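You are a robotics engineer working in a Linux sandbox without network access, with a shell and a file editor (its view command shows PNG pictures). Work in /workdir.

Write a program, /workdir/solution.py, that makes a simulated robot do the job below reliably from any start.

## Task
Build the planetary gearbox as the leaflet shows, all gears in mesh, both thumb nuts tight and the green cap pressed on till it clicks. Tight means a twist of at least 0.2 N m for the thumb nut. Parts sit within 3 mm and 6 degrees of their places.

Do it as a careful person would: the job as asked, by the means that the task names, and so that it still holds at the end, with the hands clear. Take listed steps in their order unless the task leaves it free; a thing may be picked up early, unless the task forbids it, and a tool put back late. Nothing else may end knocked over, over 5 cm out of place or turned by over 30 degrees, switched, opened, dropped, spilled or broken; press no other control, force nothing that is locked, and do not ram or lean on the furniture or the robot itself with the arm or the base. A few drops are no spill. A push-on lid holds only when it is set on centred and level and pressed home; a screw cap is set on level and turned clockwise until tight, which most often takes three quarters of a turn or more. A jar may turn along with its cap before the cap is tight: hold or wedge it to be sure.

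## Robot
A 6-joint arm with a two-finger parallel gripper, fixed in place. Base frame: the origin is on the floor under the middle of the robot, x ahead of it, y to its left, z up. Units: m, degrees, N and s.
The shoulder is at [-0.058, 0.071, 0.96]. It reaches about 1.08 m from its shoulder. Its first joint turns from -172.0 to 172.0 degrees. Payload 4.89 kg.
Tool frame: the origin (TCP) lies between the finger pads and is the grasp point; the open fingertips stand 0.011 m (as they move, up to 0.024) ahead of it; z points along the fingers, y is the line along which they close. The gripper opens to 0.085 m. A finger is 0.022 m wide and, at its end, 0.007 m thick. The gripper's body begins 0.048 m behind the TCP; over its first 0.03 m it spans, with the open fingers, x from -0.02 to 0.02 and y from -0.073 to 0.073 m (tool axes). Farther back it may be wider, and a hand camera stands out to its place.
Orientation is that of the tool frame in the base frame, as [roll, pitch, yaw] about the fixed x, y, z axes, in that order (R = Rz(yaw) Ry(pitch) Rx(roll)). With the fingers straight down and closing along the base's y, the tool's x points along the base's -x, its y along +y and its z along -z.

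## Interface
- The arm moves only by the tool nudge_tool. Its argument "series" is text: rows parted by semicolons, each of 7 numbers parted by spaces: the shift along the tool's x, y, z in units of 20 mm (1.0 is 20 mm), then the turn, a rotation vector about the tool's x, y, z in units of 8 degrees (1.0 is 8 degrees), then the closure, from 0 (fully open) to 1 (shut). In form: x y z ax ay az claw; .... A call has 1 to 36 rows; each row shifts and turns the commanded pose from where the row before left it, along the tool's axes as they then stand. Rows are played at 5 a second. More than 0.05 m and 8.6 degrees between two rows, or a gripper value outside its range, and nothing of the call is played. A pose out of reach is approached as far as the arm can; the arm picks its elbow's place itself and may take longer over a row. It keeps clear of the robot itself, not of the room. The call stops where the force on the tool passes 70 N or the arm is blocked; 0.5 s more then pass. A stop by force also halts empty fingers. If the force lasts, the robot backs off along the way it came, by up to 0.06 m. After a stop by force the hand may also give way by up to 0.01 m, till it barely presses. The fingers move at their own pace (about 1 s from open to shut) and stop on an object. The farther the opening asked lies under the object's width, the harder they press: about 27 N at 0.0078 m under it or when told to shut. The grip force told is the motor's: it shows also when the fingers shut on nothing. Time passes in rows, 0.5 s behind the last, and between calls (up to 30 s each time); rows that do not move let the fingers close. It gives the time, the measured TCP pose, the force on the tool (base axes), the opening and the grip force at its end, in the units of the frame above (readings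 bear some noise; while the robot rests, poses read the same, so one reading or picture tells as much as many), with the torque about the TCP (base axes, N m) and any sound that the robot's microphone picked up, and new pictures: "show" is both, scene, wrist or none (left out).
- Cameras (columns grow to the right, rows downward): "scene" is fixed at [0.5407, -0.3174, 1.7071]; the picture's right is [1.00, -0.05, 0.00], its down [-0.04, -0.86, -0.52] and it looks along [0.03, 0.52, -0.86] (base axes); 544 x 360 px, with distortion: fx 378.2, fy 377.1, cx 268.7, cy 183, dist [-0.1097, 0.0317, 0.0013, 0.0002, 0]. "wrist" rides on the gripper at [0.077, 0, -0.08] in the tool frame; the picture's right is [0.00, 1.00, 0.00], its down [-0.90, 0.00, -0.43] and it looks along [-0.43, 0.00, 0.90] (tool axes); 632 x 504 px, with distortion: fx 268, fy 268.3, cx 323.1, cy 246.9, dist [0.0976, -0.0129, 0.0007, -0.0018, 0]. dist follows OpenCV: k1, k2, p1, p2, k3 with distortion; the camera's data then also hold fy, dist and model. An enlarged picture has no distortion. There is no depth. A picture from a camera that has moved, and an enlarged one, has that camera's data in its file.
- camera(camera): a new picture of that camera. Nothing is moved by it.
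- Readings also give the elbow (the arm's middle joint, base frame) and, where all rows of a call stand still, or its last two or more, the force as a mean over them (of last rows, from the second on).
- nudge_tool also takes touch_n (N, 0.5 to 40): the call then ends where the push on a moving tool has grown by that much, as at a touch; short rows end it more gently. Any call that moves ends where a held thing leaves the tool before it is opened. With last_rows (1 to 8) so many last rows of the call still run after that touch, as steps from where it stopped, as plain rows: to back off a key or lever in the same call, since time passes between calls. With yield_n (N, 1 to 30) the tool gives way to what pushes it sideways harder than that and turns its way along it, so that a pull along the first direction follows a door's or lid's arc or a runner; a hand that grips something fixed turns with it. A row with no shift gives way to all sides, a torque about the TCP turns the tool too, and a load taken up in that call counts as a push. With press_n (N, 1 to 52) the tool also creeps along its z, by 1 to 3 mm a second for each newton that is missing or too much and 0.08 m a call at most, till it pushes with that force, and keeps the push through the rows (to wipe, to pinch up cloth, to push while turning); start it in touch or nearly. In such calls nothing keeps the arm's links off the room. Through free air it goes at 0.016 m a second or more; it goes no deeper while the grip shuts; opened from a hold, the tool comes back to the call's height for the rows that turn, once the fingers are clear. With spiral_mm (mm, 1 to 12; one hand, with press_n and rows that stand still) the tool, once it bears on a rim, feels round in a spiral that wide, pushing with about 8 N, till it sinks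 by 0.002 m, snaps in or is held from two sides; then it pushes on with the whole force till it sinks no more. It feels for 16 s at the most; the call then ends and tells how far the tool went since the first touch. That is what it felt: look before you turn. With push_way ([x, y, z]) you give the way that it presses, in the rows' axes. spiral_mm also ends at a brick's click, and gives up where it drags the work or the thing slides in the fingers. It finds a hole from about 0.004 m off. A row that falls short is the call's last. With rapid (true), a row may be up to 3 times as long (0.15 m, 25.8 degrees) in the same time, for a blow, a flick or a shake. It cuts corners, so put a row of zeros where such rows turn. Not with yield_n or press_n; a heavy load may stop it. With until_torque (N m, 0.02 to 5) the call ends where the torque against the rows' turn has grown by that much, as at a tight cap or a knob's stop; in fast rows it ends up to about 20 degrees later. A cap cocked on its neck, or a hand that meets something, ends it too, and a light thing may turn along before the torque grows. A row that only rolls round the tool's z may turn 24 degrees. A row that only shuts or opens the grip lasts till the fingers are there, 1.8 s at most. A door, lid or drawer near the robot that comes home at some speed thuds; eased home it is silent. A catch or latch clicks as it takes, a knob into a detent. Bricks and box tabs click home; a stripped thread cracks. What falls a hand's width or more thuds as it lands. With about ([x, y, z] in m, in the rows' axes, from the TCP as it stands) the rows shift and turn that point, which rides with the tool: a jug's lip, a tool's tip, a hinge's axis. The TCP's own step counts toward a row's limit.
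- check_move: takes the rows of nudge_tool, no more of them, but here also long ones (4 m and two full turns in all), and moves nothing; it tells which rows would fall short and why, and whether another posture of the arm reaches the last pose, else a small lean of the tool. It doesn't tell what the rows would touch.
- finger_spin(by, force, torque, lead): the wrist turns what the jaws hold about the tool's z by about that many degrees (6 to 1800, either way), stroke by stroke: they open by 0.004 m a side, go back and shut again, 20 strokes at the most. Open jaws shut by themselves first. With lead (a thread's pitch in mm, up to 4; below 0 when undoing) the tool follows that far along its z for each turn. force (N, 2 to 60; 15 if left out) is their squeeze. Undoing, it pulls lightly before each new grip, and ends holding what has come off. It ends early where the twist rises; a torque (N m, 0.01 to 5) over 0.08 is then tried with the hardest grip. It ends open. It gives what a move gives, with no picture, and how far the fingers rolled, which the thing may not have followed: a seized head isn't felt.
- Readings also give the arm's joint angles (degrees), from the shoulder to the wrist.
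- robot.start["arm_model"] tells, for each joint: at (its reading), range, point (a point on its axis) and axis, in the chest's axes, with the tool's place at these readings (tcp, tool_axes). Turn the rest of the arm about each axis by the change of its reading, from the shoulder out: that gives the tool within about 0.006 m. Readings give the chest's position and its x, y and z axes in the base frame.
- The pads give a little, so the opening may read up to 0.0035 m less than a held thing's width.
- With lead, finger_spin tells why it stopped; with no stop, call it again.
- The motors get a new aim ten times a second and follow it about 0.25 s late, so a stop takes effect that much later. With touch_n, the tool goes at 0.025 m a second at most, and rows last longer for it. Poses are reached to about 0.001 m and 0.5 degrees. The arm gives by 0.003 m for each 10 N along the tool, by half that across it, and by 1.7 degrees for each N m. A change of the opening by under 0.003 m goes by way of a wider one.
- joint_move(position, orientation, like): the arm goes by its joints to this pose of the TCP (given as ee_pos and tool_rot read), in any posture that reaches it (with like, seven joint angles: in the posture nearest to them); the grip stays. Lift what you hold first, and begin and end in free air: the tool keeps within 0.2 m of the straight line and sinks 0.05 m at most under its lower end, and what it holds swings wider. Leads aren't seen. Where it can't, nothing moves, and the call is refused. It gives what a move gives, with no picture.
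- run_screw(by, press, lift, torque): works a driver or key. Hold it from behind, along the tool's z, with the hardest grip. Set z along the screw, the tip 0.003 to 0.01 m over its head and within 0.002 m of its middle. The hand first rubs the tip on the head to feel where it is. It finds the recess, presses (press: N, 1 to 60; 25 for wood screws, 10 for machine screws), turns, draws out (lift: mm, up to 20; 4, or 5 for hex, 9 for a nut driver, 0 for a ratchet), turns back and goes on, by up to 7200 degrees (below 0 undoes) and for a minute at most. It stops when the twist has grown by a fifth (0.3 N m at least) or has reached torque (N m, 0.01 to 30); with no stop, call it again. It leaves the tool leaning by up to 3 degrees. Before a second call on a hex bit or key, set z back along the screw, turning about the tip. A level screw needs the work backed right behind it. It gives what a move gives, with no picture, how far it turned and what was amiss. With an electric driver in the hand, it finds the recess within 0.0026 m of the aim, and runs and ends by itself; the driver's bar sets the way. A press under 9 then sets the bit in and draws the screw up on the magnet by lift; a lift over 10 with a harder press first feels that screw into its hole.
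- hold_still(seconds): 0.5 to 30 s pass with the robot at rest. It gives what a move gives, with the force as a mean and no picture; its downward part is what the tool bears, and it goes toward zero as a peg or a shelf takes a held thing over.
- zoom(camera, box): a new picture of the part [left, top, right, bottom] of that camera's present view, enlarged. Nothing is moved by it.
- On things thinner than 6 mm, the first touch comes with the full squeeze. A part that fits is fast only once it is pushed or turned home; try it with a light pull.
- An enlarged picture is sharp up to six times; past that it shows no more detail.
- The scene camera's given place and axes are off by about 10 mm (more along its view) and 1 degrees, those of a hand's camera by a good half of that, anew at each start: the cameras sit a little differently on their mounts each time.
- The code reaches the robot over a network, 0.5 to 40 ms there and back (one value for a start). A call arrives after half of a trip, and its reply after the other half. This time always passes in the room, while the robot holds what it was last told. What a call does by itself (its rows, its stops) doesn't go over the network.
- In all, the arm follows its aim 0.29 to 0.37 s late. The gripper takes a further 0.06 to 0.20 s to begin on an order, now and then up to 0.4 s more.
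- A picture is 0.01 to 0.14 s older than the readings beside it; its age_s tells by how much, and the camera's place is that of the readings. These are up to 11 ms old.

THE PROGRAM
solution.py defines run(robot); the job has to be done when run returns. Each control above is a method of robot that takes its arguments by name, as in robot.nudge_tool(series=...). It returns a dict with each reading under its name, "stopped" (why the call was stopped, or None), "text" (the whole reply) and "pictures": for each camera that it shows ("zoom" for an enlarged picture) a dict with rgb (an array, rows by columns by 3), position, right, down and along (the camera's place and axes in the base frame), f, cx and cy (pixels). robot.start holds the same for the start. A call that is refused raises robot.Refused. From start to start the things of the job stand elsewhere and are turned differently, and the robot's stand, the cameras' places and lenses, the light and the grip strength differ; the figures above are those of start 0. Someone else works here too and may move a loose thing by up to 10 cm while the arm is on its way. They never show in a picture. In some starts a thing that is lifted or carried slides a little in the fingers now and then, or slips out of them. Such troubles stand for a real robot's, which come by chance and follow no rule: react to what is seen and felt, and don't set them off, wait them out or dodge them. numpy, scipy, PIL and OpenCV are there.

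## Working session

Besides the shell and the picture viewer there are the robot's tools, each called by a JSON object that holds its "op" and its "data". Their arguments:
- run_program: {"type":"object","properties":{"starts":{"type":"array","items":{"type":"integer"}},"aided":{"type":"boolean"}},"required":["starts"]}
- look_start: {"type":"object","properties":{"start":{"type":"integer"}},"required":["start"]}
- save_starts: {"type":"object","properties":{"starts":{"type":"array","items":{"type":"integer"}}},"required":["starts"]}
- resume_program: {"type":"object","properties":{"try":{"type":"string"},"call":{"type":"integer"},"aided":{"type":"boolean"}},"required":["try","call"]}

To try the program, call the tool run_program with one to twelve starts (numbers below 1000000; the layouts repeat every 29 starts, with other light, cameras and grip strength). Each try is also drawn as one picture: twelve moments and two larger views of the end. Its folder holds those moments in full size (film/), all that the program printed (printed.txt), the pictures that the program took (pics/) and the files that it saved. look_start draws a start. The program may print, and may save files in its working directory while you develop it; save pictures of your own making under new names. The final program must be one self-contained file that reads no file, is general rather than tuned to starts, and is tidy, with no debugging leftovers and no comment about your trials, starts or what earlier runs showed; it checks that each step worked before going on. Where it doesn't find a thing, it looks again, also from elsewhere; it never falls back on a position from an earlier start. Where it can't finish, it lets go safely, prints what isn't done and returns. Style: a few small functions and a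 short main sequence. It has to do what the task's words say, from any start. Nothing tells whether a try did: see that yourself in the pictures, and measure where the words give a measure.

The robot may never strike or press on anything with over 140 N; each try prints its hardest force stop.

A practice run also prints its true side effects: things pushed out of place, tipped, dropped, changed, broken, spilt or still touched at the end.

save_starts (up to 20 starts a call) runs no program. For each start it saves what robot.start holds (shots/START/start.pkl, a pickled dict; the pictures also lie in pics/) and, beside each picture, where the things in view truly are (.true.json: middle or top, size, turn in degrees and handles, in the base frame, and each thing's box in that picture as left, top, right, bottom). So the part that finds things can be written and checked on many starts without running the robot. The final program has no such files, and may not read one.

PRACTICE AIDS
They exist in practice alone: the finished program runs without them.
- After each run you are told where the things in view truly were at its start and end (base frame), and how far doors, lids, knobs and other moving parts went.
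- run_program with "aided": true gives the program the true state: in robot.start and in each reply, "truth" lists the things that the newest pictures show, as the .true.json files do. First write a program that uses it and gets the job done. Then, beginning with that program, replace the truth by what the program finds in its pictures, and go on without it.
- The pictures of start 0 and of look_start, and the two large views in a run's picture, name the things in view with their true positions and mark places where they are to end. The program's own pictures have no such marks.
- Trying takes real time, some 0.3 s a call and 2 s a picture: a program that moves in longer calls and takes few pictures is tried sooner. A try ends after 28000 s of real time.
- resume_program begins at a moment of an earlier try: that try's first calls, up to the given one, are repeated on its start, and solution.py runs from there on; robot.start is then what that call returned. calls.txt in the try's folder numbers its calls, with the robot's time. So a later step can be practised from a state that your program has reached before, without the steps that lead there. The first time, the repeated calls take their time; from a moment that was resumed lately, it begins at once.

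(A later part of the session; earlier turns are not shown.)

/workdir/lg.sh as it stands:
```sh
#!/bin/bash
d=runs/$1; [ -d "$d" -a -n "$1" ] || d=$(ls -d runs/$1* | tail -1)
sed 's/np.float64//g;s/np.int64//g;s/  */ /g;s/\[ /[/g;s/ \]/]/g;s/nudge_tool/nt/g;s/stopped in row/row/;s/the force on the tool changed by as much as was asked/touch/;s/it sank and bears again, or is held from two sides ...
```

{"op": "run_program", "data": {"starts": [0,1,2,3,4,7,10,14,16,17,18,19]}}

```text
start 0: the program ran to its end; ended at 1118 s after 543 calls; force stops 0; side effects: none; picture: runs/027_start0/film.png
truly, at the start (base frame, m): gearbox base middle [0.613, 0.273, 0.785], turned -39.0 degrees; planet carrier middle [0.398, 0.587, 0.758], turned -120.0 degrees; short spacer middle [0.742, 0.35, 0.745], turned 7.0 degrees; short spacer middle [0.426, 0.229, 0.745], turned -129.0 degrees; ring gear middle [0.503, 0.477, 0.749], turned -45.0 degrees; planet gear middle [0.545, 0.631, 0.75], turned 22.0 degrees; planet gear middle [0.42, 0.359, 0.754], turned 158.0 degrees; planet gear middle [0.238, 0.366, 0.75], turned -2.0 degrees; sun gear middle [0.243, 0.522, 0.754], turned -86.0 degrees; planet carrier middle [0.793, -0.082, 0.758], turned -49.0 degrees; long spacer middle [0.723, -0.064, 0.753], turned 163.0 degrees; long spacer middle [0.823, 0.291, 0.749], turned 109.0 degrees; ring gear middle [0.817, 0.163, 0.749], turned -45.0 degrees; planet gear middle [0.904, -0.05, 0.75], turned 167.0 degrees; planet gear middle [0.667, 0.019, 0.754], turned -48.0 degrees; planet gear middle [1.031, 0.135, 0.75], turned -63.0 degrees
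truly, at the end (base frame, m): gearbox base middle [0.613, 0.273, 0.785], turned -39.0 degrees; planet carrier middle [0.62, 0.272, 0.769], turned -96.0 degrees; ring gear middle [0.613, 0.272, 0.797], turned -39.0 degrees; planet gear middle [0.642, 0.27, 0.773], turned -32.0 degrees; planet gear middle [0.6, 0.3, 0.773], turned 90.0 degrees; planet gear middle [0.586, 0.286, 0.802], turned -49.0 degrees; sun gear middle [0.613, 0.273, 0.806], turned -136.0 degrees; planet carrier middle [0.619, 0.278, 0.798], turned -55.0 degrees; long spacer middle [0.668, 0.229, 0.783], turned 119.0 degrees; long spacer middle [0.558, 0.317, 0.783], turned 66.0 degrees; ring gear middle [0.613, 0.273, 0.768], turned -39.0 degrees; planet gear middle [0.616, 0.244, 0.802], turned -140.0 degrees; planet gear middle [0.595, 0.248, 0.773], turned 1.0 degrees; planet gear middle [0.638, 0.29, 0.802], turned -53.0 degrees; sun gear middle [0.613, 0.273, 0.777], turned 65.0 degrees; hand crank middle [0.609, 0.274, 0.828], turned 164.0 degrees
Trying again: the ring is no longer where it was
Trying again: the planet has to be taken hold of anew
done

start 1: the program ran to its end; ended at 931 s after 487 calls; force stops 0; side effects: none; picture: runs/027_start1/film.png
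truly, at the start (base frame, m): gearbox base middle [0.674, 0.381, 0.785], turned 86.0 degrees; planet carrier middle [0.708, 0.725, 0.758], turned -90.0 degrees; short spacer middle [0.47, 0.404, 0.745], turned -96.0 degrees; short spacer middle [0.487, 0.66, 0.749], turned -68.0 degrees; ring gear middle [0.693, 0.582, 0.749], turned -90.0 degrees; planet gear middle [0.541, 0.417, 0.75], turned 103.0 degrees; planet gear middle [0.567, 0.514, 0.754], turned 86.0 degrees; planet gear middle [0.571, 0.677, 0.754], turned -104.0 degrees; sun gear middle [0.42, 0.712, 0.754], turned 166.0 degrees; planet carrier middle [0.601, -0.15, 0.754], turned 172.0 degrees; long spacer middle [0.773, 0.37, 0.749], turned -10.0 degrees; long spacer middle [0.465, 0.278, 0.749], turned 103.0 degrees; ring gear middle [0.688, 0.134, 0.749], turned -90.0 degrees; planet gear middle [0.499, 0.032, 0.754], turned -24.0 degrees; planet gear middle [0.649, 0.009, 0.754], turned -107.0 degrees; planet gear middle [0.592, 0.134, 0.754], turned -147.0 degrees
truly, at the end (base frame, m): gearbox base middle [0.674, 0.381, 0.785], turned 86.0 degrees; planet carrier middle [0.67, 0.388, 0.769], turned 25.0 degrees; ring gear middle [0.674, 0.381, 0.768], turned -94.0 degrees; planet gear middle [0.657, 0.357, 0.773], turned 132.0 degrees; planet gear middle [0.701, 0.393, 0.802], turned 77.0 degrees; planet gear middle [0.661, 0.408, 0.773], turned 163.0 degrees; sun gear middle [0.674, 0.381, 0.777], turned 114.0 degrees; planet carrier middle [0.673, 0.374, 0.798], turned 174.0 degrees; long spacer middle [0.678, 0.451, 0.783], turned -29.0 degrees; long spacer middle [0.669, 0.311, 0.783], turned 143.0 degrees; ring gear middle [0.674, 0.381, 0.797], turned -94.0 degrees; planet gear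 middle [0.671, 0.352, 0.802], turned 16.0 degrees; planet gear middle [0.65, 0.399, 0.802], turned -74.0 degrees; planet gear middle [0.703, 0.379, 0.773], turned -139.0 degrees; sun gear middle [0.674, 0.381, 0.806], turned -74.0 degrees; hand crank middle [0.672, 0.378, 0.828], turned -134.0 degrees
done

start 2: the program ran to its end; ended at 888 s after 478 calls; force stops 0; side effects: none; picture: runs/027_start2/film.png
truly, at the start (base frame, m): gearbox base middle [0.597, 0.24, 0.785], turned -53.0 degrees; planet carrier middle [0.377, 0.553, 0.758], turned -45.0 degrees; short spacer middle [0.499, 0.168, 0.745], turned -17.0 degrees; short spacer middle [0.273, 0.244, 0.745], turned -72.0 degrees; ring gear middle [0.467, 0.442, 0.749], turned -45.0 degrees; planet gear middle [0.424, 0.179, 0.75], turned -9.0 degrees; planet gear middle [0.419, 0.289, 0.754], turned -129.0 degrees; planet gear middle [0.325, 0.305, 0.754], turned 98.0 degrees; sun gear middle [0.298, 0.482, 0.758], turned -45.0 degrees; planet carrier middle [0.952, -0.027, 0.754], turned -50.0 degrees; long spacer middle [0.69, 0.098, 0.753], turned 130.0 degrees; long spacer middle [0.648, 0.391, 0.749], turned -167.0 degrees; ring gear middle [0.781, 0.128, 0.749], turned -45.0 degrees; planet gear middle [0.49, 0.082, 0.75], turned 140.0 degrees; planet gear middle [0.691, -0.036, 0.754], turned 71.0 degrees; planet gear middle [0.668, -0.134, 0.75], turned -153.0 degrees
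truly, at the end (base frame, m): gearbox base middle [0.597, 0.241, 0.785], turned -53.0 degrees; planet carrier middle [0.603, 0.245, 0.769], turned -51.0 degrees; ring gear middle [0.597, 0.24, 0.797], turned -52.0 degrees; planet gear middle [0.57, 0.251, 0.773], turned -39.0 degrees; planet gear middle [0.602, 0.211, 0.773], turned -69.0 degrees; planet gear middle [0.577, 0.262, 0.802], turned 73.0 degrees; sun gear middle [0.597, 0.241, 0.806], turned -93.0 degrees; planet carrier middle [0.605, 0.242, 0.798], turned -77.0 degrees; long spacer middle [0.64, 0.185, 0.783], turned 133.0 degrees; long spacer middle [0.555, 0.296, 0.783], turned -159.0 degrees; ring gear middle [0.597, 0.241, 0.768], turned -52.0 degrees; planet gear middle [0.62, 0.259, 0.773], turned 171.0 degrees; planet gear middle [0.588, 0.212, 0.802], turned 133.0 degrees; planet gear middle [0.626, 0.247, 0.802], turned -137.0 degrees; hand crank middle [0.594, 0.239, 0.828], turned -153.0 degrees; thumb nut middle [0.64, 0.185, 0.81], turned 8.0 degrees
done

start 3: the program ran to its end; ended at 977 s after 546 calls; force stops 0; side effects: none; picture: runs/027_start3/film.png
truly, at the start (base frame, m): gearbox base middle [0.564, 0.294, 0.785], turned -42.0 degrees; planet carrier middle [0.341, 0.589, 0.758], turned -45.0 degrees; short spacer middle [0.451, 0.672, 0.745], turned -100.0 degrees; short spacer middle [0.624, 0.369, 0.745], turned -150.0 degrees; ring gear middle [0.38, 0.419, 0.749], turned -32.0 degrees; planet gear middle [0.319, 0.279, 0.754], turned -174.0 degrees; planet gear middle [0.494, 0.646, 0.75], turned -146.0 degrees; planet gear middle [0.423, 0.192, 0.75], turned -101.0 degrees; sun gear middle [0.212, 0.318, 0.754], turned -104.0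 degrees; planet carrier middle [0.857, 0.073, 0.758], turned -45.0 degrees; long spacer middle [0.878, -0.092, 0.749], turned -148.0 degrees; long spacer middle [0.677, -0.054, 0.753], turned -45.0 degrees; ring gear middle [0.746, 0.163, 0.749], turned -45.0 degrees; planet gear middle [0.589, 0.005, 0.754], turned -30.0 degrees; planet gear middle [0.925, 0.158, 0.75], turned 34.0 degrees; planet gear middle [0.453, 0.115, 0.75], turned 17.0 degrees
truly, at the end (base frame, m): gearbox base middle [0.564, 0.294, 0.785], turned -42.0 degrees; planet carrier middle [0.571, 0.292, 0.769], turned -102.0 degrees; short spacer middle [0.616, 0.247, 0.757], turned -116.0 degrees; short spacer middle [0.511, 0.34, 0.757], turned -137.0 degrees; ring gear middle [0.564, 0.294, 0.768], turned -42.0 degrees; planet gear middle [0.541, 0.314, 0.802], turned 154.0 degrees; planet gear middle [0.558, 0.264, 0.802], turned -147.0 degrees; planet gear middle [0.554, 0.322, 0.773], turned 3.0 degrees; sun gear middle [0.212, 0.318, 0.754], turned -104.0 degrees; planet carrier middle [0.571, 0.296, 0.798], turned -72.0 degrees; long spacer middle [0.617, 0.247, 0.783], turned -148.0 degrees; long spacer middle [0.511, 0.34, 0.783], turned -65.0 degrees; ring gear middle [0.564, 0.294, 0.797], turned -42.0 degrees; planet gear middle [0.593, 0.288, 0.773], turned -27.0 degrees; planet gear middle [0.241, 0.461, 0.754], turned 81.0 degrees; planet gear middle [0.544, 0.272, 0.773], turned 35.0 degrees
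Trying again: the planet has to be taken hold of anew
Trying again: the planet has to be taken hold of anew
Trying again: the planet has to be taken hold of anew
Trying again: the planet has to be taken hold of anew
Trying again: the planet has to be taken hold of anew
Trying again: the planet has to be taken hold of anew
Trying again: the planet has to be taken hold of anew
Trying again: the planet has to be taken hold of anew
Trying again: the planet has to be taken hold of anew
Trying again: the planet has to be taken hold of anew
FAILED Hopeless('a step keeps failing')

start 4: the program ran to its end; ended at 1530 s after 829 calls; force stops 0; side effects: none; picture: runs/027_start4/film.png
truly, at the start (base frame, m): gearbox base middle [0.41, 0.212, 0.785], turned 159.0 degrees; planet carrier middle [0.268, 0.599, 0.758], turned -45.0 degrees; short spacer middle [0.407, 0.036, 0.745], turned -127.0 degrees; short spacer middle [0.225, 0.463, 0.749], turned -43.0 degrees; ring gear middle [0.36, 0.488, 0.749], turned -45.0 degrees; planet gear middle [0.58, 0.353, 0.75], turned 129.0 degrees; planet gear middle [0.486, 0.373, 0.75], turned -98.0 degrees; planet gear middle [0.109, 0.345, 0.75], turned 153.0 degrees; sun gear middle [0.208, 0.416, 0.758], turned -104.0 degrees; planet carrier middle [0.902, 0.151, 0.754], turned 31.0 degrees; long spacer middle [0.496, 0.085, 0.753], turned -86.0 degrees; long spacer middle [0.679, -0.088, 0.753], turned 125.0 degrees; ring gear middle [0.675, 0.163, 0.749], turned -45.0 degrees; planet gear middle [0.654, -0.022, 0.754], turned -107.0 degrees; planet gear middle [0.476, -0.02, 0.75], turned 163.0 degrees; planet gear middle [0.539, 0.031, 0.754], turned -38.0 degrees
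truly, at the end (base frame, m): gearbox base middle [0.411, 0.212, 0.785], turned 159.0 degrees; planet carrier middle [0.418, 0.214, 0.769], turned -79.0 degrees; short spacer middle [0.476, 0.188, 0.757], turned -60.0 degrees; ring gear middle [0.411, 0.212, 0.797], turned -20.0 degrees; planet gear middle [0.401, 0.184, 0.773], turned 174.0 degrees; planet gear middle [0.391, 0.235, 0.773], turned -159.0 degrees; planet gear middle [0.403, 0.183, 0.802], turned 136.0 degrees; sun gear middle [0.411, 0.212, 0.806], turned -121.0 degrees; planet carrier middle [0.405, 0.218, 0.798], turned 45.0 degrees; long spacer middle [0.476, 0.188, 0.783], turned -10.0 degrees; ring gear middle [0.411, 0.212, 0.768], turned -21.0 degrees; planet gear middle [0.44, 0.22, 0.802], turned -136.0 degrees; planet gear middle [0.39, 0.234, 0.802], turned 165.0 degrees; planet gear middle [0.44, 0.218, 0.773], turned -7.0 degrees; hand crank middle [0.407, 0.212, 0.828], turned 179.0 degrees; thumb nut middle [0.345, 0.237, 0.81], turned -160.0 degrees
Trying again: the long spacer has to be taken hold of anew
done

start 7: the program ran to its end; ended at 1036 s after 549 calls; force stops 0; side effects: none; picture: runs/027_start7/film.png
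truly, at the start (base frame, m): gearbox base middle [0.655, 0.365, 0.785], turned -137.0 degrees; planet carrier middle [0.447, 0.695, 0.758], turned -45.0 degrees; short spacer middle [0.559, 0.416, 0.745], turned 110.0 degrees; short spacer middle [0.487, 0.281, 0.745], turned -69.0 degrees; ring gear middle [0.549, 0.597, 0.749], turned -45.0 degrees; planet gear middle [0.521, 0.373, 0.75], turned -153.0 degrees; planet gear middle [0.5, 0.48, 0.754], turned -57.0 degrees; planet gear middle [0.343, 0.404, 0.75], turned 53.0 degrees; sun gear middle [0.292, 0.561, 0.758], turned 142.0 degrees; planet carrier middle [1.082, 0.098, 0.754], turned -133.0 degrees; long spacer middle [0.79, 0.101, 0.753], turned -58.0 degrees; long spacer middle [0.642, 0.201, 0.753], turned -149.0 degrees; ring gear middle [0.843, 0.276, 0.749], turned -48.0 degrees; planet gear middle [0.915, -0.057, 0.75], turned -172.0 degrees; planet gear middle [0.683, 0.122, 0.754], turned -148.0 degrees; planet gear middle [0.833, 0.124, 0.754], turned 144.0 degrees
truly, at the end (base frame, m): gearbox base middle [0.654, 0.365, 0.785], turned -137.0 degrees; planet carrier middle [0.662, 0.367, 0.769], turned -78.0 degrees; short spacer middle [0.706, 0.413, 0.757], turned 155.0 degrees; ring gear middle [0.654, 0.365, 0.797], turned -137.0 degrees; planet gear middle [0.634, 0.387, 0.773], turned 147.0 degrees; planet gear middle [0.645, 0.337, 0.773], turned -33.0 degrees; planet gear middle [0.646, 0.337, 0.802], turned 58.0 degrees; sun gear middle [0.654, 0.365, 0.806], turned 106.0 degrees; planet carrier middle [0.649, 0.371, 0.798], turned 44.0 degrees; long spacer middle [0.603, 0.317, 0.783], turned -20.0 degrees; long spacer middle [0.706, 0.413, 0.783], turned -98.0 degrees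; ring gear middle [0.654, 0.365, 0.768], turned -137.0 degrees; planet gear middle [0.683, 0.372, 0.802], turned -153.0 degrees; planet gear middle [0.684, 0.372, 0.773], turned -123.0 degrees; planet gear middle [0.634, 0.387, 0.802], turned 149.0 degrees; sun gear middle [0.654, 0.366, 0.777], turned 163.0 degrees
Trying again: the planet is no longer where it was
Trying again: the carrier has to be taken hold of anew
done

start 10: the program ran to its end; ended at 939 s after 499 calls; force stops 0; side effects: none; picture: runs/027_start10/film.png
truly, at the start (base frame, m): gearbox base middle [0.624, 0.212, 0.785], turned -45.0 degrees; planet carrier middle [0.421, 0.516, 0.758], turned -45.0 degrees; short spacer middle [0.527, 0.033, 0.745], turned 61.0 degrees; short spacer middle [0.594, 0.099, 0.745], turned -145.0 degrees; ring gear middle [0.511, 0.403, 0.749], turned -45.0 degrees; planet gear middle [0.514, 0.136, 0.75], turned -64.0 degrees; planet gear middle [0.491, 0.561, 0.75], turned 166.0 degrees; planet gear middle [0.669, 0.313, 0.75], turned 60.0 degrees; sun gear middle [0.264, 0.264, 0.754], turned -116.0 degrees; planet carrier middle [0.984, -0.056, 0.754], turned 123.0 degrees; long spacer middle [0.67, -0.128, 0.749], turned -46.0 degrees; long spacer middle [0.572, -0.059, 0.749], turned -76.0 degrees; ring gear middle [0.817, 0.093, 0.749], turned -45.0 degrees; planet gear middle [0.752, -0.147, 0.754], turned -52.0 degrees; planet gear middle [0.83, -0.132, 0.754], turned -65.0 degrees; planet gear middle [0.783, 0.003, 0.754], turned 49.0 degrees
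truly, at the end (base frame, m): gearbox base middle [0.624, 0.212, 0.785], turned -45.0 degrees; planet carrier middle [0.631, 0.211, 0.769], turned -102.0 degrees; ring gear middle [0.624, 0.212, 0.768], turned 135.0 degrees; planet gear middle [0.603, 0.19, 0.773], turned -34.0 degrees; planet gear middle [0.597, 0.199, 0.802], turned 127.0 degrees; planet gear middle [0.615, 0.241, 0.773], turned -34.0 degrees; sun gear middle [0.623, 0.212, 0.777], turned -125.0 degrees; planet carrier middle [0.63, 0.208, 0.798], turned -123.0 degrees; long spacer middle [0.674, 0.163, 0.783], turned -76.0 degrees; ring gear middle [0.623, 0.212, 0.797], turned -45.0 degrees; planet gear middle [0.648, 0.196, 0.802], turned -21.0 degrees; planet gear middle [0.625, 0.242, 0.802], turned 8.0 degrees; planet gear middle [0.653, 0.205, 0.773], turned 55.0 degrees; sun gear middle [0.623, 0.212, 0.806], turned 150.0 degrees; hand crank middle [0.62, 0.214, 0.828], turned 150.0 degrees; thumb nut middle [0.574, 0.261, 0.81], turned 12.0 degrees
Trying again: the cap has to be taken hold of anew
done

start 14: the program ran to its end; ended at 1125 s after 520 calls; force stops 0; side effects: gb crank on the floor; picture: runs/027_start14/film.png
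truly, at the start (base frame, m): gearbox base middle [0.733, -0.289, 0.785], turned -146.0 degrees; planet carrier middle [1.033, -0.075, 0.758], turned -97.0 degrees; short spacer middle [0.564, -0.194, 0.745], turned 162.0 degrees; short spacer middle [0.773, -0.033, 0.749], turned 138.0 degrees; ring gear middle [0.902, -0.149, 0.749], turned -135.0 degrees; planet gear middle [0.865, 0.018, 0.754], turned -134.0 degrees; planet gear middle [0.682, -0.174, 0.75], turned 96.0 degrees; planet gear middle [0.733, -0.062, 0.754], turned -45.0 degrees; sun gear middle [0.708, 0.046, 0.754], turned -47.0 degrees; planet carrier middle [0.43, -0.338, 0.758], turned -14.0 degrees; long spacer middle [0.346, -0.381, 0.753], turned -133.0 degrees; long spacer middle [0.44, -0.465, 0.753], turned 131.0 degrees; ring gear middle [0.586, -0.468, 0.749], turned -135.0 degrees; planet gear middle [0.534, -0.146, 0.75], turned 130.0 degrees; planet gear middle [0.357, -0.463, 0.754], turned -25.0 degrees; planet gear middle [0.524, -0.395, 0.754], turned -180.0 degrees
truly, at the end (base frame, m): gearbox base middle [0.733, -0.289, 0.785], turned -146.0 degrees; planet carrier middle [0.74, -0.287, 0.798], turned -79.0 degrees; short spacer middle [0.791, -0.25, 0.757], turned -120.0 degrees; ring gear middle [0.733, -0.289, 0.768], turned -146.0 degrees; planet gear middle [0.713, -0.266, 0.802], turned -143.0 degrees; planet gear middle [0.715, -0.264, 0.773], turned 77.0 degrees; planet gear middle [0.72, -0.316, 0.773], turned -134.0 degrees; sun gear middle [0.733, -0.289, 0.777], turned -81.0 degrees; planet carrier middle [0.74, -0.288, 0.769], turned -85.0 degrees; long spacer middle [0.791, -0.25, 0.783], turned -171.0 degrees; ring gear middle [0.733, -0.289, 0.797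], turned -146.0 degrees; planet gear middle [0.762, -0.284, 0.802], turned 126.0 degrees; planet gear middle [0.723, -0.317, 0.802], turned -54.0 degrees; planet gear middle [0.762, -0.286, 0.773], turned -134.0 degrees; sun gear middle [0.733, -0.289, 0.806], turned -60.0 degrees; hand crank middle [1.358, 0.566, 0.015], turned 36.0 degrees
Trying again: the carrier has to be taken hold of anew
Trying again: the carrier is no longer where it was
Trying again: stopped in row 8: the held thing left the tool; the commanded pose is now the measured one
FAILED Hopeless('no crank is to be found')

start 16: the program ran to its end; ended at 923 s after 486 calls; force stops 0; side effects: none; picture: runs/027_start16/film.png
truly, at the start (base frame, m): gearbox base middle [0.624, 0.397, 0.785], turned 48.0 degrees; planet carrier middle [0.353, 0.674, 0.758], turned -159.0 degrees; short spacer middle [0.336, 0.454, 0.749], turned -59.0 degrees; short spacer middle [0.437, 0.24, 0.745], turned -127.0 degrees; ring gear middle [0.467, 0.583, 0.749], turned -45.0 degrees; planet gear middle [0.527, 0.45, 0.75], turned -18.0 degrees; planet gear middle [0.29, 0.378, 0.75], turned 70.0 degrees; planet gear middle [0.293, 0.491, 0.754], turned -152.0 degrees; sun gear middle [0.48, 0.732, 0.754], turned 88.0 degrees; planet carrier middle [0.906, 0.069, 0.754], turned 133.0 degrees; long spacer middle [0.455, 0.277, 0.749], turned -30.0 degrees; long spacer middle [0.81, 0.048, 0.753], turned 148.0 degrees; ring gear middle [0.81, 0.233, 0.749], turned 112.0 degrees; planet gear middle [0.579, 0.496, 0.75], turned -151.0 degrees; planet gear middle [0.566, 0.105, 0.75], turned -9.0 degrees; planet gear middle [0.848, -0.023, 0.75], turned -138.0 degrees
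truly, at the end (base frame, m): gearbox base middle [0.624, 0.397, 0.785], turned 48.0 degrees; planet carrier middle [0.623, 0.39, 0.769], turned 169.0 degrees; short spacer middle [0.671, 0.449, 0.757], turned -81.0 degrees; ring gear middle [0.624, 0.397, 0.768], turned -132.0 degrees; planet gear middle [0.618, 0.367, 0.773], turned 30.0 degrees; planet gear middle [0.6, 0.415, 0.802], turned 22.0 degrees; planet gear middle [0.621, 0.367, 0.802], turned -158.0 degrees; sun gear middle [0.624, 0.397, 0.777], turned 54.0 degrees; planet carrier middle [0.623, 0.39, 0.798], turned 174.0 degrees; long spacer middle [0.671, 0.449, 0.783], turned 5.0 degrees; ring gear middle [0.624, 0.397, 0.797], turned -132.0 degrees; planet gear middle [0.601, 0.416, 0.773], turned 119.0 degrees; planet gear middle [0.653, 0.407, 0.773], turned 31.0 degrees; planet gear middle [0.651, 0.409, 0.802], turned -98.0 degrees; sun gear middle [0.624, 0.397, 0.806], turned -17.0 degrees; hand crank middle [0.621, 0.398, 0.828], turned 164.0 degrees
done

start 17: the program ran to its end; ended at 1646 s after 910 calls; force stops 0; side effects: none; picture: runs/027_start17/film.png
truly, at the start (base frame, m): gearbox base middle [0.55, 0.259, 0.785], turned 26.0 degrees; planet carrier middle [0.306, 0.553, 0.758], turned -45.0 degrees; short spacer middle [0.505, 0.098, 0.745], turned 161.0 degrees; short spacer middle [0.362, 0.097, 0.745], turned -70.0 degrees; ring gear middle [0.369, 0.438, 0.749], turned -149.0 degrees; planet gear middle [0.397, 0.185, 0.75], turned -14.0 degrees; planet gear middle [0.335, 0.147, 0.75], turned -150.0 degrees; planet gear middle [0.285, 0.179, 0.75], turned -111.0 degrees; sun gear middle [0.205, 0.33, 0.758], turned 18.0 degrees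; planet carrier middle [0.822, 0.037, 0.758], turned -45.0 degrees; long spacer middle [0.654, 0.021, 0.753], turned 92.0 degrees; long spacer middle [0.485, -0.025, 0.749], turned -143.0 degrees; ring gear middle [0.711, 0.128, 0.749], turned -45.0 degrees; planet gear middle [0.857, 0.192, 0.75], turned 86.0 degrees; planet gear middle [0.894, -0.072, 0.75], turned 131.0 degrees; planet gear middle [0.702, 0.006, 0.754], turned -45.0 degrees
truly, at the end (base frame, m): gearbox base middle [0.55, 0.259, 0.785], turned 25.0 degrees; planet carrier middle [0.557, 0.262, 0.798], turned -63.0 degrees; ring gear middle [0.55, 0.259, 0.797], turned -155.0 degrees; planet gear middle [0.537, 0.285, 0.773], turned -81.0 degrees; planet gear middle [0.533, 0.234, 0.773], turned -110.0 degrees; planet gear middle [0.58, 0.256, 0.773], turned -110.0 degrees; sun gear middle [0.55, 0.259, 0.777], turned -2.0 degrees; planet carrier middle [0.557, 0.258, 0.769], turned -94.0 degrees; long spacer middle [0.613, 0.288, 0.783], turned -174.0 degrees; long spacer middle [0.487, 0.229, 0.783], turned -142.0 degrees; ring gear middle [0.55, 0.259, 0.768], turned -155.0 degrees; planet gear middle [0.548, 0.229, 0.802], turned 125.0 degrees; planet gear middle [0.577, 0.272, 0.802], turned 157.0 degrees; planet gear middle [0.525, 0.275, 0.802], turned -24.0 degrees; sun gear middle [0.55, 0.259, 0.806], turned -177.0 degrees; hand crank middle [0.546, 0.259, 0.828], turned -177.0 degrees
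done

start 18: the program ran to its end; ended at 1001 s after 510 calls; force stops 0; side effects: none; picture: runs/027_start18/film.png
truly, at the start (base frame, m): gearbox base middle [0.585, 0.175, 0.785], turned -45.0 degrees; planet carrier middle [0.377, 0.493, 0.758], turned -45.0 degrees; short spacer middle [0.484, 0.0, 0.745], turned -175.0 degrees; short spacer middle [0.675, 0.311, 0.745], turned 78.0 degrees; ring gear middle [0.469, 0.382, 0.749], turned -45.0 degrees; planet gear middle [0.333, 0.236, 0.754], turned -29.0 degrees; planet gear middle [0.466, 0.151, 0.75], turned -107.0 degrees; planet gear middle [0.184, 0.277, 0.75], turned 149.0 degrees; sun gear middle [0.278, 0.429, 0.758], turned -73.0 degrees; planet carrier middle [0.89, -0.062, 0.758], turned -57.0 degrees; long spacer middle [0.518, -0.042, 0.749], turned 144.0 degrees; long spacer middle [0.877, -0.218, 0.749], turned 179.0 degrees; ring gear middle [0.8, 0.05, 0.749], turned -57.0 degrees; planet gear middle [0.661, -0.134, 0.754], turned -7.0 degrees; planet gear middle [0.921, 0.086, 0.75], turned 3.0 degrees; planet gear middle [0.534, 0.034, 0.75], turned -141.0 degrees
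truly, at the end (base frame, m): gearbox base middle [0.586, 0.175, 0.785], turned -45.0 degrees; planet carrier middle [0.584, 0.182, 0.769], turned 16.0 degrees; ring gear middle [0.585, 0.175, 0.768], turned -45.0 degrees; planet gear middle [0.578, 0.204, 0.773], turned -121.0 degrees; planet gear middle [0.565, 0.154, 0.773], turned -61.0 degrees; planet gear middle [0.615, 0.184, 0.802], turned 116.0 degrees; sun gear middle [0.585, 0.175, 0.806], turned -98.0 degrees; planet carrier middle [0.593, 0.177, 0.798], turned -73.0 degrees; long spacer middle [0.537, 0.224, 0.783], turned -137.0 degrees; long spacer middle [0.635, 0.125, 0.783], turned -149.0 degrees; ring gear middle [0.586, 0.175, 0.797], turned -45.0 degrees; planet gear middle [0.564, 0.195, 0.802], turned 26.0 degrees; planet gear middle [0.579, 0.146, 0.802], turned 27.0 degrees; planet gear middle [0.615, 0.167, 0.773], turned -151.0 degrees; hand crank middle [0.589, 0.177, 0.828], turned 22.0 degrees; thumb nut middle [0.635, 0.125, 0.81], turned 20.0 degrees
Trying again: stopped in row 9: the held thing left the tool; the commanded pose is now the measured one
Trying again: the nut has to be taken hold of anew
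done

start 19: the program ran to its end; ended at 969 s after 529 calls; force stops 0; side effects: none; picture: runs/027_start19/film.png
truly, at the start (base frame, m): gearbox base middle [0.692, 0.219, 0.785], turned -42.0 degrees; planet carrier middle [0.487, 0.558, 0.758], turned 16.0 degrees; short spacer middle [0.409, 0.171, 0.745], turned -64.0 degrees; short spacer middle [0.388, 0.469, 0.749], turned -25.0 degrees; ring gear middle [0.563, 0.424, 0.749], turned -46.0 degrees; planet gear middle [0.463, 0.396, 0.754], turned 43.0 degrees; planet gear middle [0.729, 0.334, 0.75], turned 55.0 degrees; planet gear middle [0.311, 0.416, 0.754], turned 109.0 degrees; sun gear middle [0.36, 0.311, 0.758], turned -167.0 degrees; planet carrier middle [1.053, -0.091, 0.754], turned 3.0 degrees; long spacer middle [0.631, 0.019, 0.749], turned -8.0 degrees; long spacer middle [0.762, 0.027, 0.753], turned 22.0 degrees; ring gear middle [0.887, 0.093, 0.749], turned -45.0 degrees; planet gear middle [0.669, 0.095, 0.75], turned 53.0 degrees; planet gear middle [0.618, 0.143, 0.75], turned 54.0 degrees; planet gear middle [0.605, 0.073, 0.75], turned 7.0 degrees
truly, at the end (base frame, m): gearbox base middle [0.693, 0.218, 0.785], turned -42.0 degrees; planet carrier middle [0.698, 0.224, 0.769], turned -44.0 degrees; ring gear middle [0.693, 0.219, 0.797], turned -42.0 degrees; planet gear middle [0.684, 0.19, 0.802], turned 44.0 degrees; planet gear middle [0.664, 0.226, 0.773], turned 36.0 degrees; planet gear middle [0.722, 0.225, 0.802], turned 74.0 degrees; planet carrier middle [0.688, 0.224, 0.798], turned 43.0 degrees; long spacer middle [0.744, 0.172, 0.783], turned 15.0 degrees; long spacer middle [0.641, 0.266, 0.783], turned 93.0 degrees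; ring gear middle [0.693, 0.218, 0.768], turned -42.0 degrees; planet gear middle [0.701, 0.19, 0.773], turned 6.0 degrees; planet gear middle [0.714, 0.24, 0.773], turned 96.0 degrees; planet gear middle [0.673, 0.24, 0.802], turned 14.0 degrees; sun gear middle [0.693, 0.219, 0.806], turned 117.0 degrees; hand crank middle [0.689, 0.219, 0.828], turned 177.0 degrees; thumb nut middle [0.641, 0.266, 0.81], turned 175.0 degrees
Trying again: the fingers did not get hold of the carrier
Trying again: the fingers did not get hold of the carrier
Trying again: the carrier has to be taken hold of anew
done
```

```bash
cd /workdir; ./lg.sh 027_start3 | cut -c1-200 | sed -n '/=== step 13/,$p' | head -50; echo; ./lg.sh 027_start14 | cut -c1-200 | sed -n '/=== step 18/,$p' | head -16; for s in 4 17; do ./lg.sh 027_start$s | grep '=== step' | awk '{printf "%s %s s%s; ", $1,$2,$5}'; echo; done
```

```text
[689.8 c384] === step 13 ('planet', 210, 53) real 1252.05 cpu 177.59
[693.5 c386] examine planet [492.33 644.84 752.38] 0:0.82/195 180:0.71/118 87:0.23/-104 128:0.20/-137
[693.5 c386] grips 1 [0.]
[697.1 c388] second look [0.05 -0.01 -0.07 0. 0. 0.07] 0.83 grip [0. 0. 12.7 -0. -0. -135.] tilt 0.0 z 0.44
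[702.0 c391] gripped 16.3 25.3 [-0.6, 0.2, 0.1] err [-0.08 -0.12 0.73 0. -0.1 0.06]
[706.4 c393] hold [-0.03 -0.43 -0.2] [-0.38 0.11 -0.27] 0.83 16.3
[706.4 c394] base there 0.63
[710.3 c396] entry err [0.5 -0.19 -0.27 -0. -0. -0.12] [-0.9, -0.5, 0.2] roll 35.23
[714.4 c397] lowered [0.6 -0.76 -0.67 -0. -0. -0.12] [-0.2, 0.1, -1.1] 16.3
[718.4 c401] base [-0.29 0.43 0. 0. 0. -0.06] 0.76
[718.4 c402] seen planet [-0.56 -0.29 -0.66 -0.11 -0. -0.87] 0.84
[718.4 c403] seen carrier [-0.71 0.19 -0.08 0.08 0.46 -0.14] 0.65
[720.6 c404] === step 14 ('planet', 330, 53) real 1298.3 cpu 181.2
[724.5 c406] examine planet [923.73 157.45 752.38] 0:0.83/233 180:0.71/128 87:0.23/-91 130:0.25/-111
[724.5 c406] grips 1 [0.]
[728.0 c408] second look [0.14 0.58 0.13 0. 0. 0.02] 0.81 grip [0. 0. 12.7 0. 0. 180.] tilt 0.0 z 0.22
[732.9 c411] gripped 16.3 25.5 [0.2, -0.3, 0.7] err [-0.25 0.22 -0.35 0.1 0. 0.23]
[737.1 c413] hold [-0.14 -0.47 -0.09] [-0.11 0.07 -0.28] 0.85 16.3
[737.1 c414] base there 0.65
[737.1 c414] TROUBLE the planet has to be taken hold of anew
[742.0 c416] ! nt row 10: touch None [-0.3, -0.1, 0.7]
[744.6 c416] set down [241.34 459.81 752.69 0. 0. -127.18] short 3.81 tilt 0.1
[749.2 c420] examine planet [240.1 460.49 752.38] 0:0.79/180 180:0.72/121 89:0.25/-80 127:0.24/-115
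[749.2 c420] grips 1 [0.]
[752.7 c422] second look [-0.22 0.25 1.14 0. 0. -0.02] 0.79 grip [0. 0. 12.7 -0. -0. -150.] tilt 0.0 z 4.57
[757.5 c425] gripped 16.5 26.2 [-0.7, -0.3, -0.1] err [-0. -0.15 0.5 -0.1 0.1 0.16]
[762.0 c427] hold [-0.3 -0.47 -0.48] [0.05 0.08 -0.34] 0.83 16.5
[762.0 c428] base there 0.71
[762.0 c428] TROUBLE the planet has to be taken hold of anew
[766.9 c430] ! nt row 10: touch None [0.0, -0.2, -0.3]
[769.4 c430] set down [241.04 459.46 753.93 0.11 0.06 -127.18] short 3.87 tilt 0.1
[774.3 c434] examine planet [240.66 459.62 752.38] 0:0.78/175 177:0.64/87 87:0.24/-98 127:0.24/-112
[774.3 c434] grips 1 [0.]
[777.7 c436] second look [-0.33 0.3 0.51 0. 0. -0.07] 0.79 grip [0. 0. 12.7 -0. -0. -150.] tilt 0.0 z 3.9
[782.5 c439] gripped 16.4 26.0 [-0.4, 0.1, 0.7] err [0.1 0.1 -0.04 0.1 -0. -0.02]
[786.7 c441] hold [0.11 -0.76 0.36] [0.79 0.45 -0.62] 0.84 16.4
[786.7 c442] base there 0.7
[786.7 c442] TROUBLE the planet has to be taken hold of anew
[791.7 c444] ! nt row 10: touch None [0.2, -0.2, -0.2]
[794.3 c444] set down [241.33 459.65 752.56 -0. -0. -127.18] short 4.14 tilt 0.1
[799.1 c448] examine planet [240.9 459.28 752.38] 0:0.79/177 180:0.71/119 89:0.24/-86 127:0.22/-122
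[799.1 c448] grips 1 [0.]
[802.6 c450] second look [-0.17 0.13 0.4 0. 0. -0.02] 0.79 grip [0. 0. 12.7 -0. -0. -150.] tilt 0.0 z 4.07
[807.5 c453] gripped 16.4 25.4 [-0.2, 1.2, 0.0] err [-0.2 0.19 0.2 -0. 0.1 0.09]
[811.7 c455] hold [0.05 -0.58 0.12] [0.21 0.48 -0.26] 0.85 16.4
[811.7 c456] base there 0.67
[811.7 c456] TROUBLE the planet has to be taken hold of anew
[816.5 c458] ! nt row 10: touch None [-0.7, -0.5, 0.4]
[819.0 c458] set down [241.37 459.85 753.02 0.11 0.06 -127.18] short 4.18 tilt 0.0
[823.7 c462] examine planet [240.71 459.94 752.38] 0:0.78/174 180:0.71/119 86:0.25/-95 127:0.23/-121

[926.0 c458] === step 18 ('crank', 0, 74) real 1798.74 cpu 132.15
[930.0 c460] examine crank [961.16 0.84 756.74] 0:0.77/129 86:0.19/-101 122:0.20/-106
[930.0 c460] grips 4 [42. 75. 59. 89.]
[934.8 c462] second look [0.12 -0.05 0.08 0. 0. -0.02] 0.71 grip [-23.16 0. 3.51 0. 6. 0.] tilt 6.0 z 4.85
[940.3 c465] gripped 18.0 41.7 [1.1, -1.2, -0.4] err [-0.25 0.11 0.21 0.02 0. -0.22]
[940.3 c466] ! nt row 8: the held thing left the tool thud, thud [-1.5, -2.7, 0.0]
[942.3 c466] TROUBLE row 8: the held thing left the tool; the commanded pose is now the measured one
[942.3 c466] LOST crank [908.08 -65.43 843.89]
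[942.3 c467] ! nt thud [0.5, -0.1, -0.7]
[945.0 c468] examine crank [908.08 -65.43 756.74] 0:0.00/-169
[949.9 c470] known crank
[1004.5 c486] known crank
[1061.5 c502] known crank
[1116.8 c518] known crank
[1116.8 c518] FAILED Traceback (most recent call last):
 File "solution.py", line 1527, in run
[113.9 c47] s0; [146.6 c66] s1; [184.2 c85] s2; [219.8 c104] s3; [255.9 c126] s4; [287.4 c146] s5; [318.0 c166] s6; [348.5 c186] s7; [379.7 c205] s8; [411.9 c224] s9; [442.4 c243] s10; [1089.8 c613] s11; [1125.0 c635] s12; [1157.8 c655] s13; [1188.7 c675] s14; [1225.2 c695] s15; [1255.6 c714] s16; [1354.7 c749] s17; [1453.2 c784] s18; [1489.8 c803] s19; [1525.6 c827] s20; 
[110.5 c47] s0; [144.9 c66] s1; [190.8 c85] s2; [228.5 c104] s3; [266.3 c126] s4; [297.3 c146] s5; [327.4 c166] s6; [357.8 c186] s7; [389.6 c205] s8; [420.3 c224] s9; [1065.5 c625] s10; [1221.7 c695] s11; [1255.3 c717] s12; [1285.4 c737] s13; [1315.7 c757] s14; [1348.1 c777] s15; [1380.3 c796] s16; [1476.8 c831] s17; [1575.3 c866] s18; [1606.1 c885] s19; [1641.7 c908] s20; 
```

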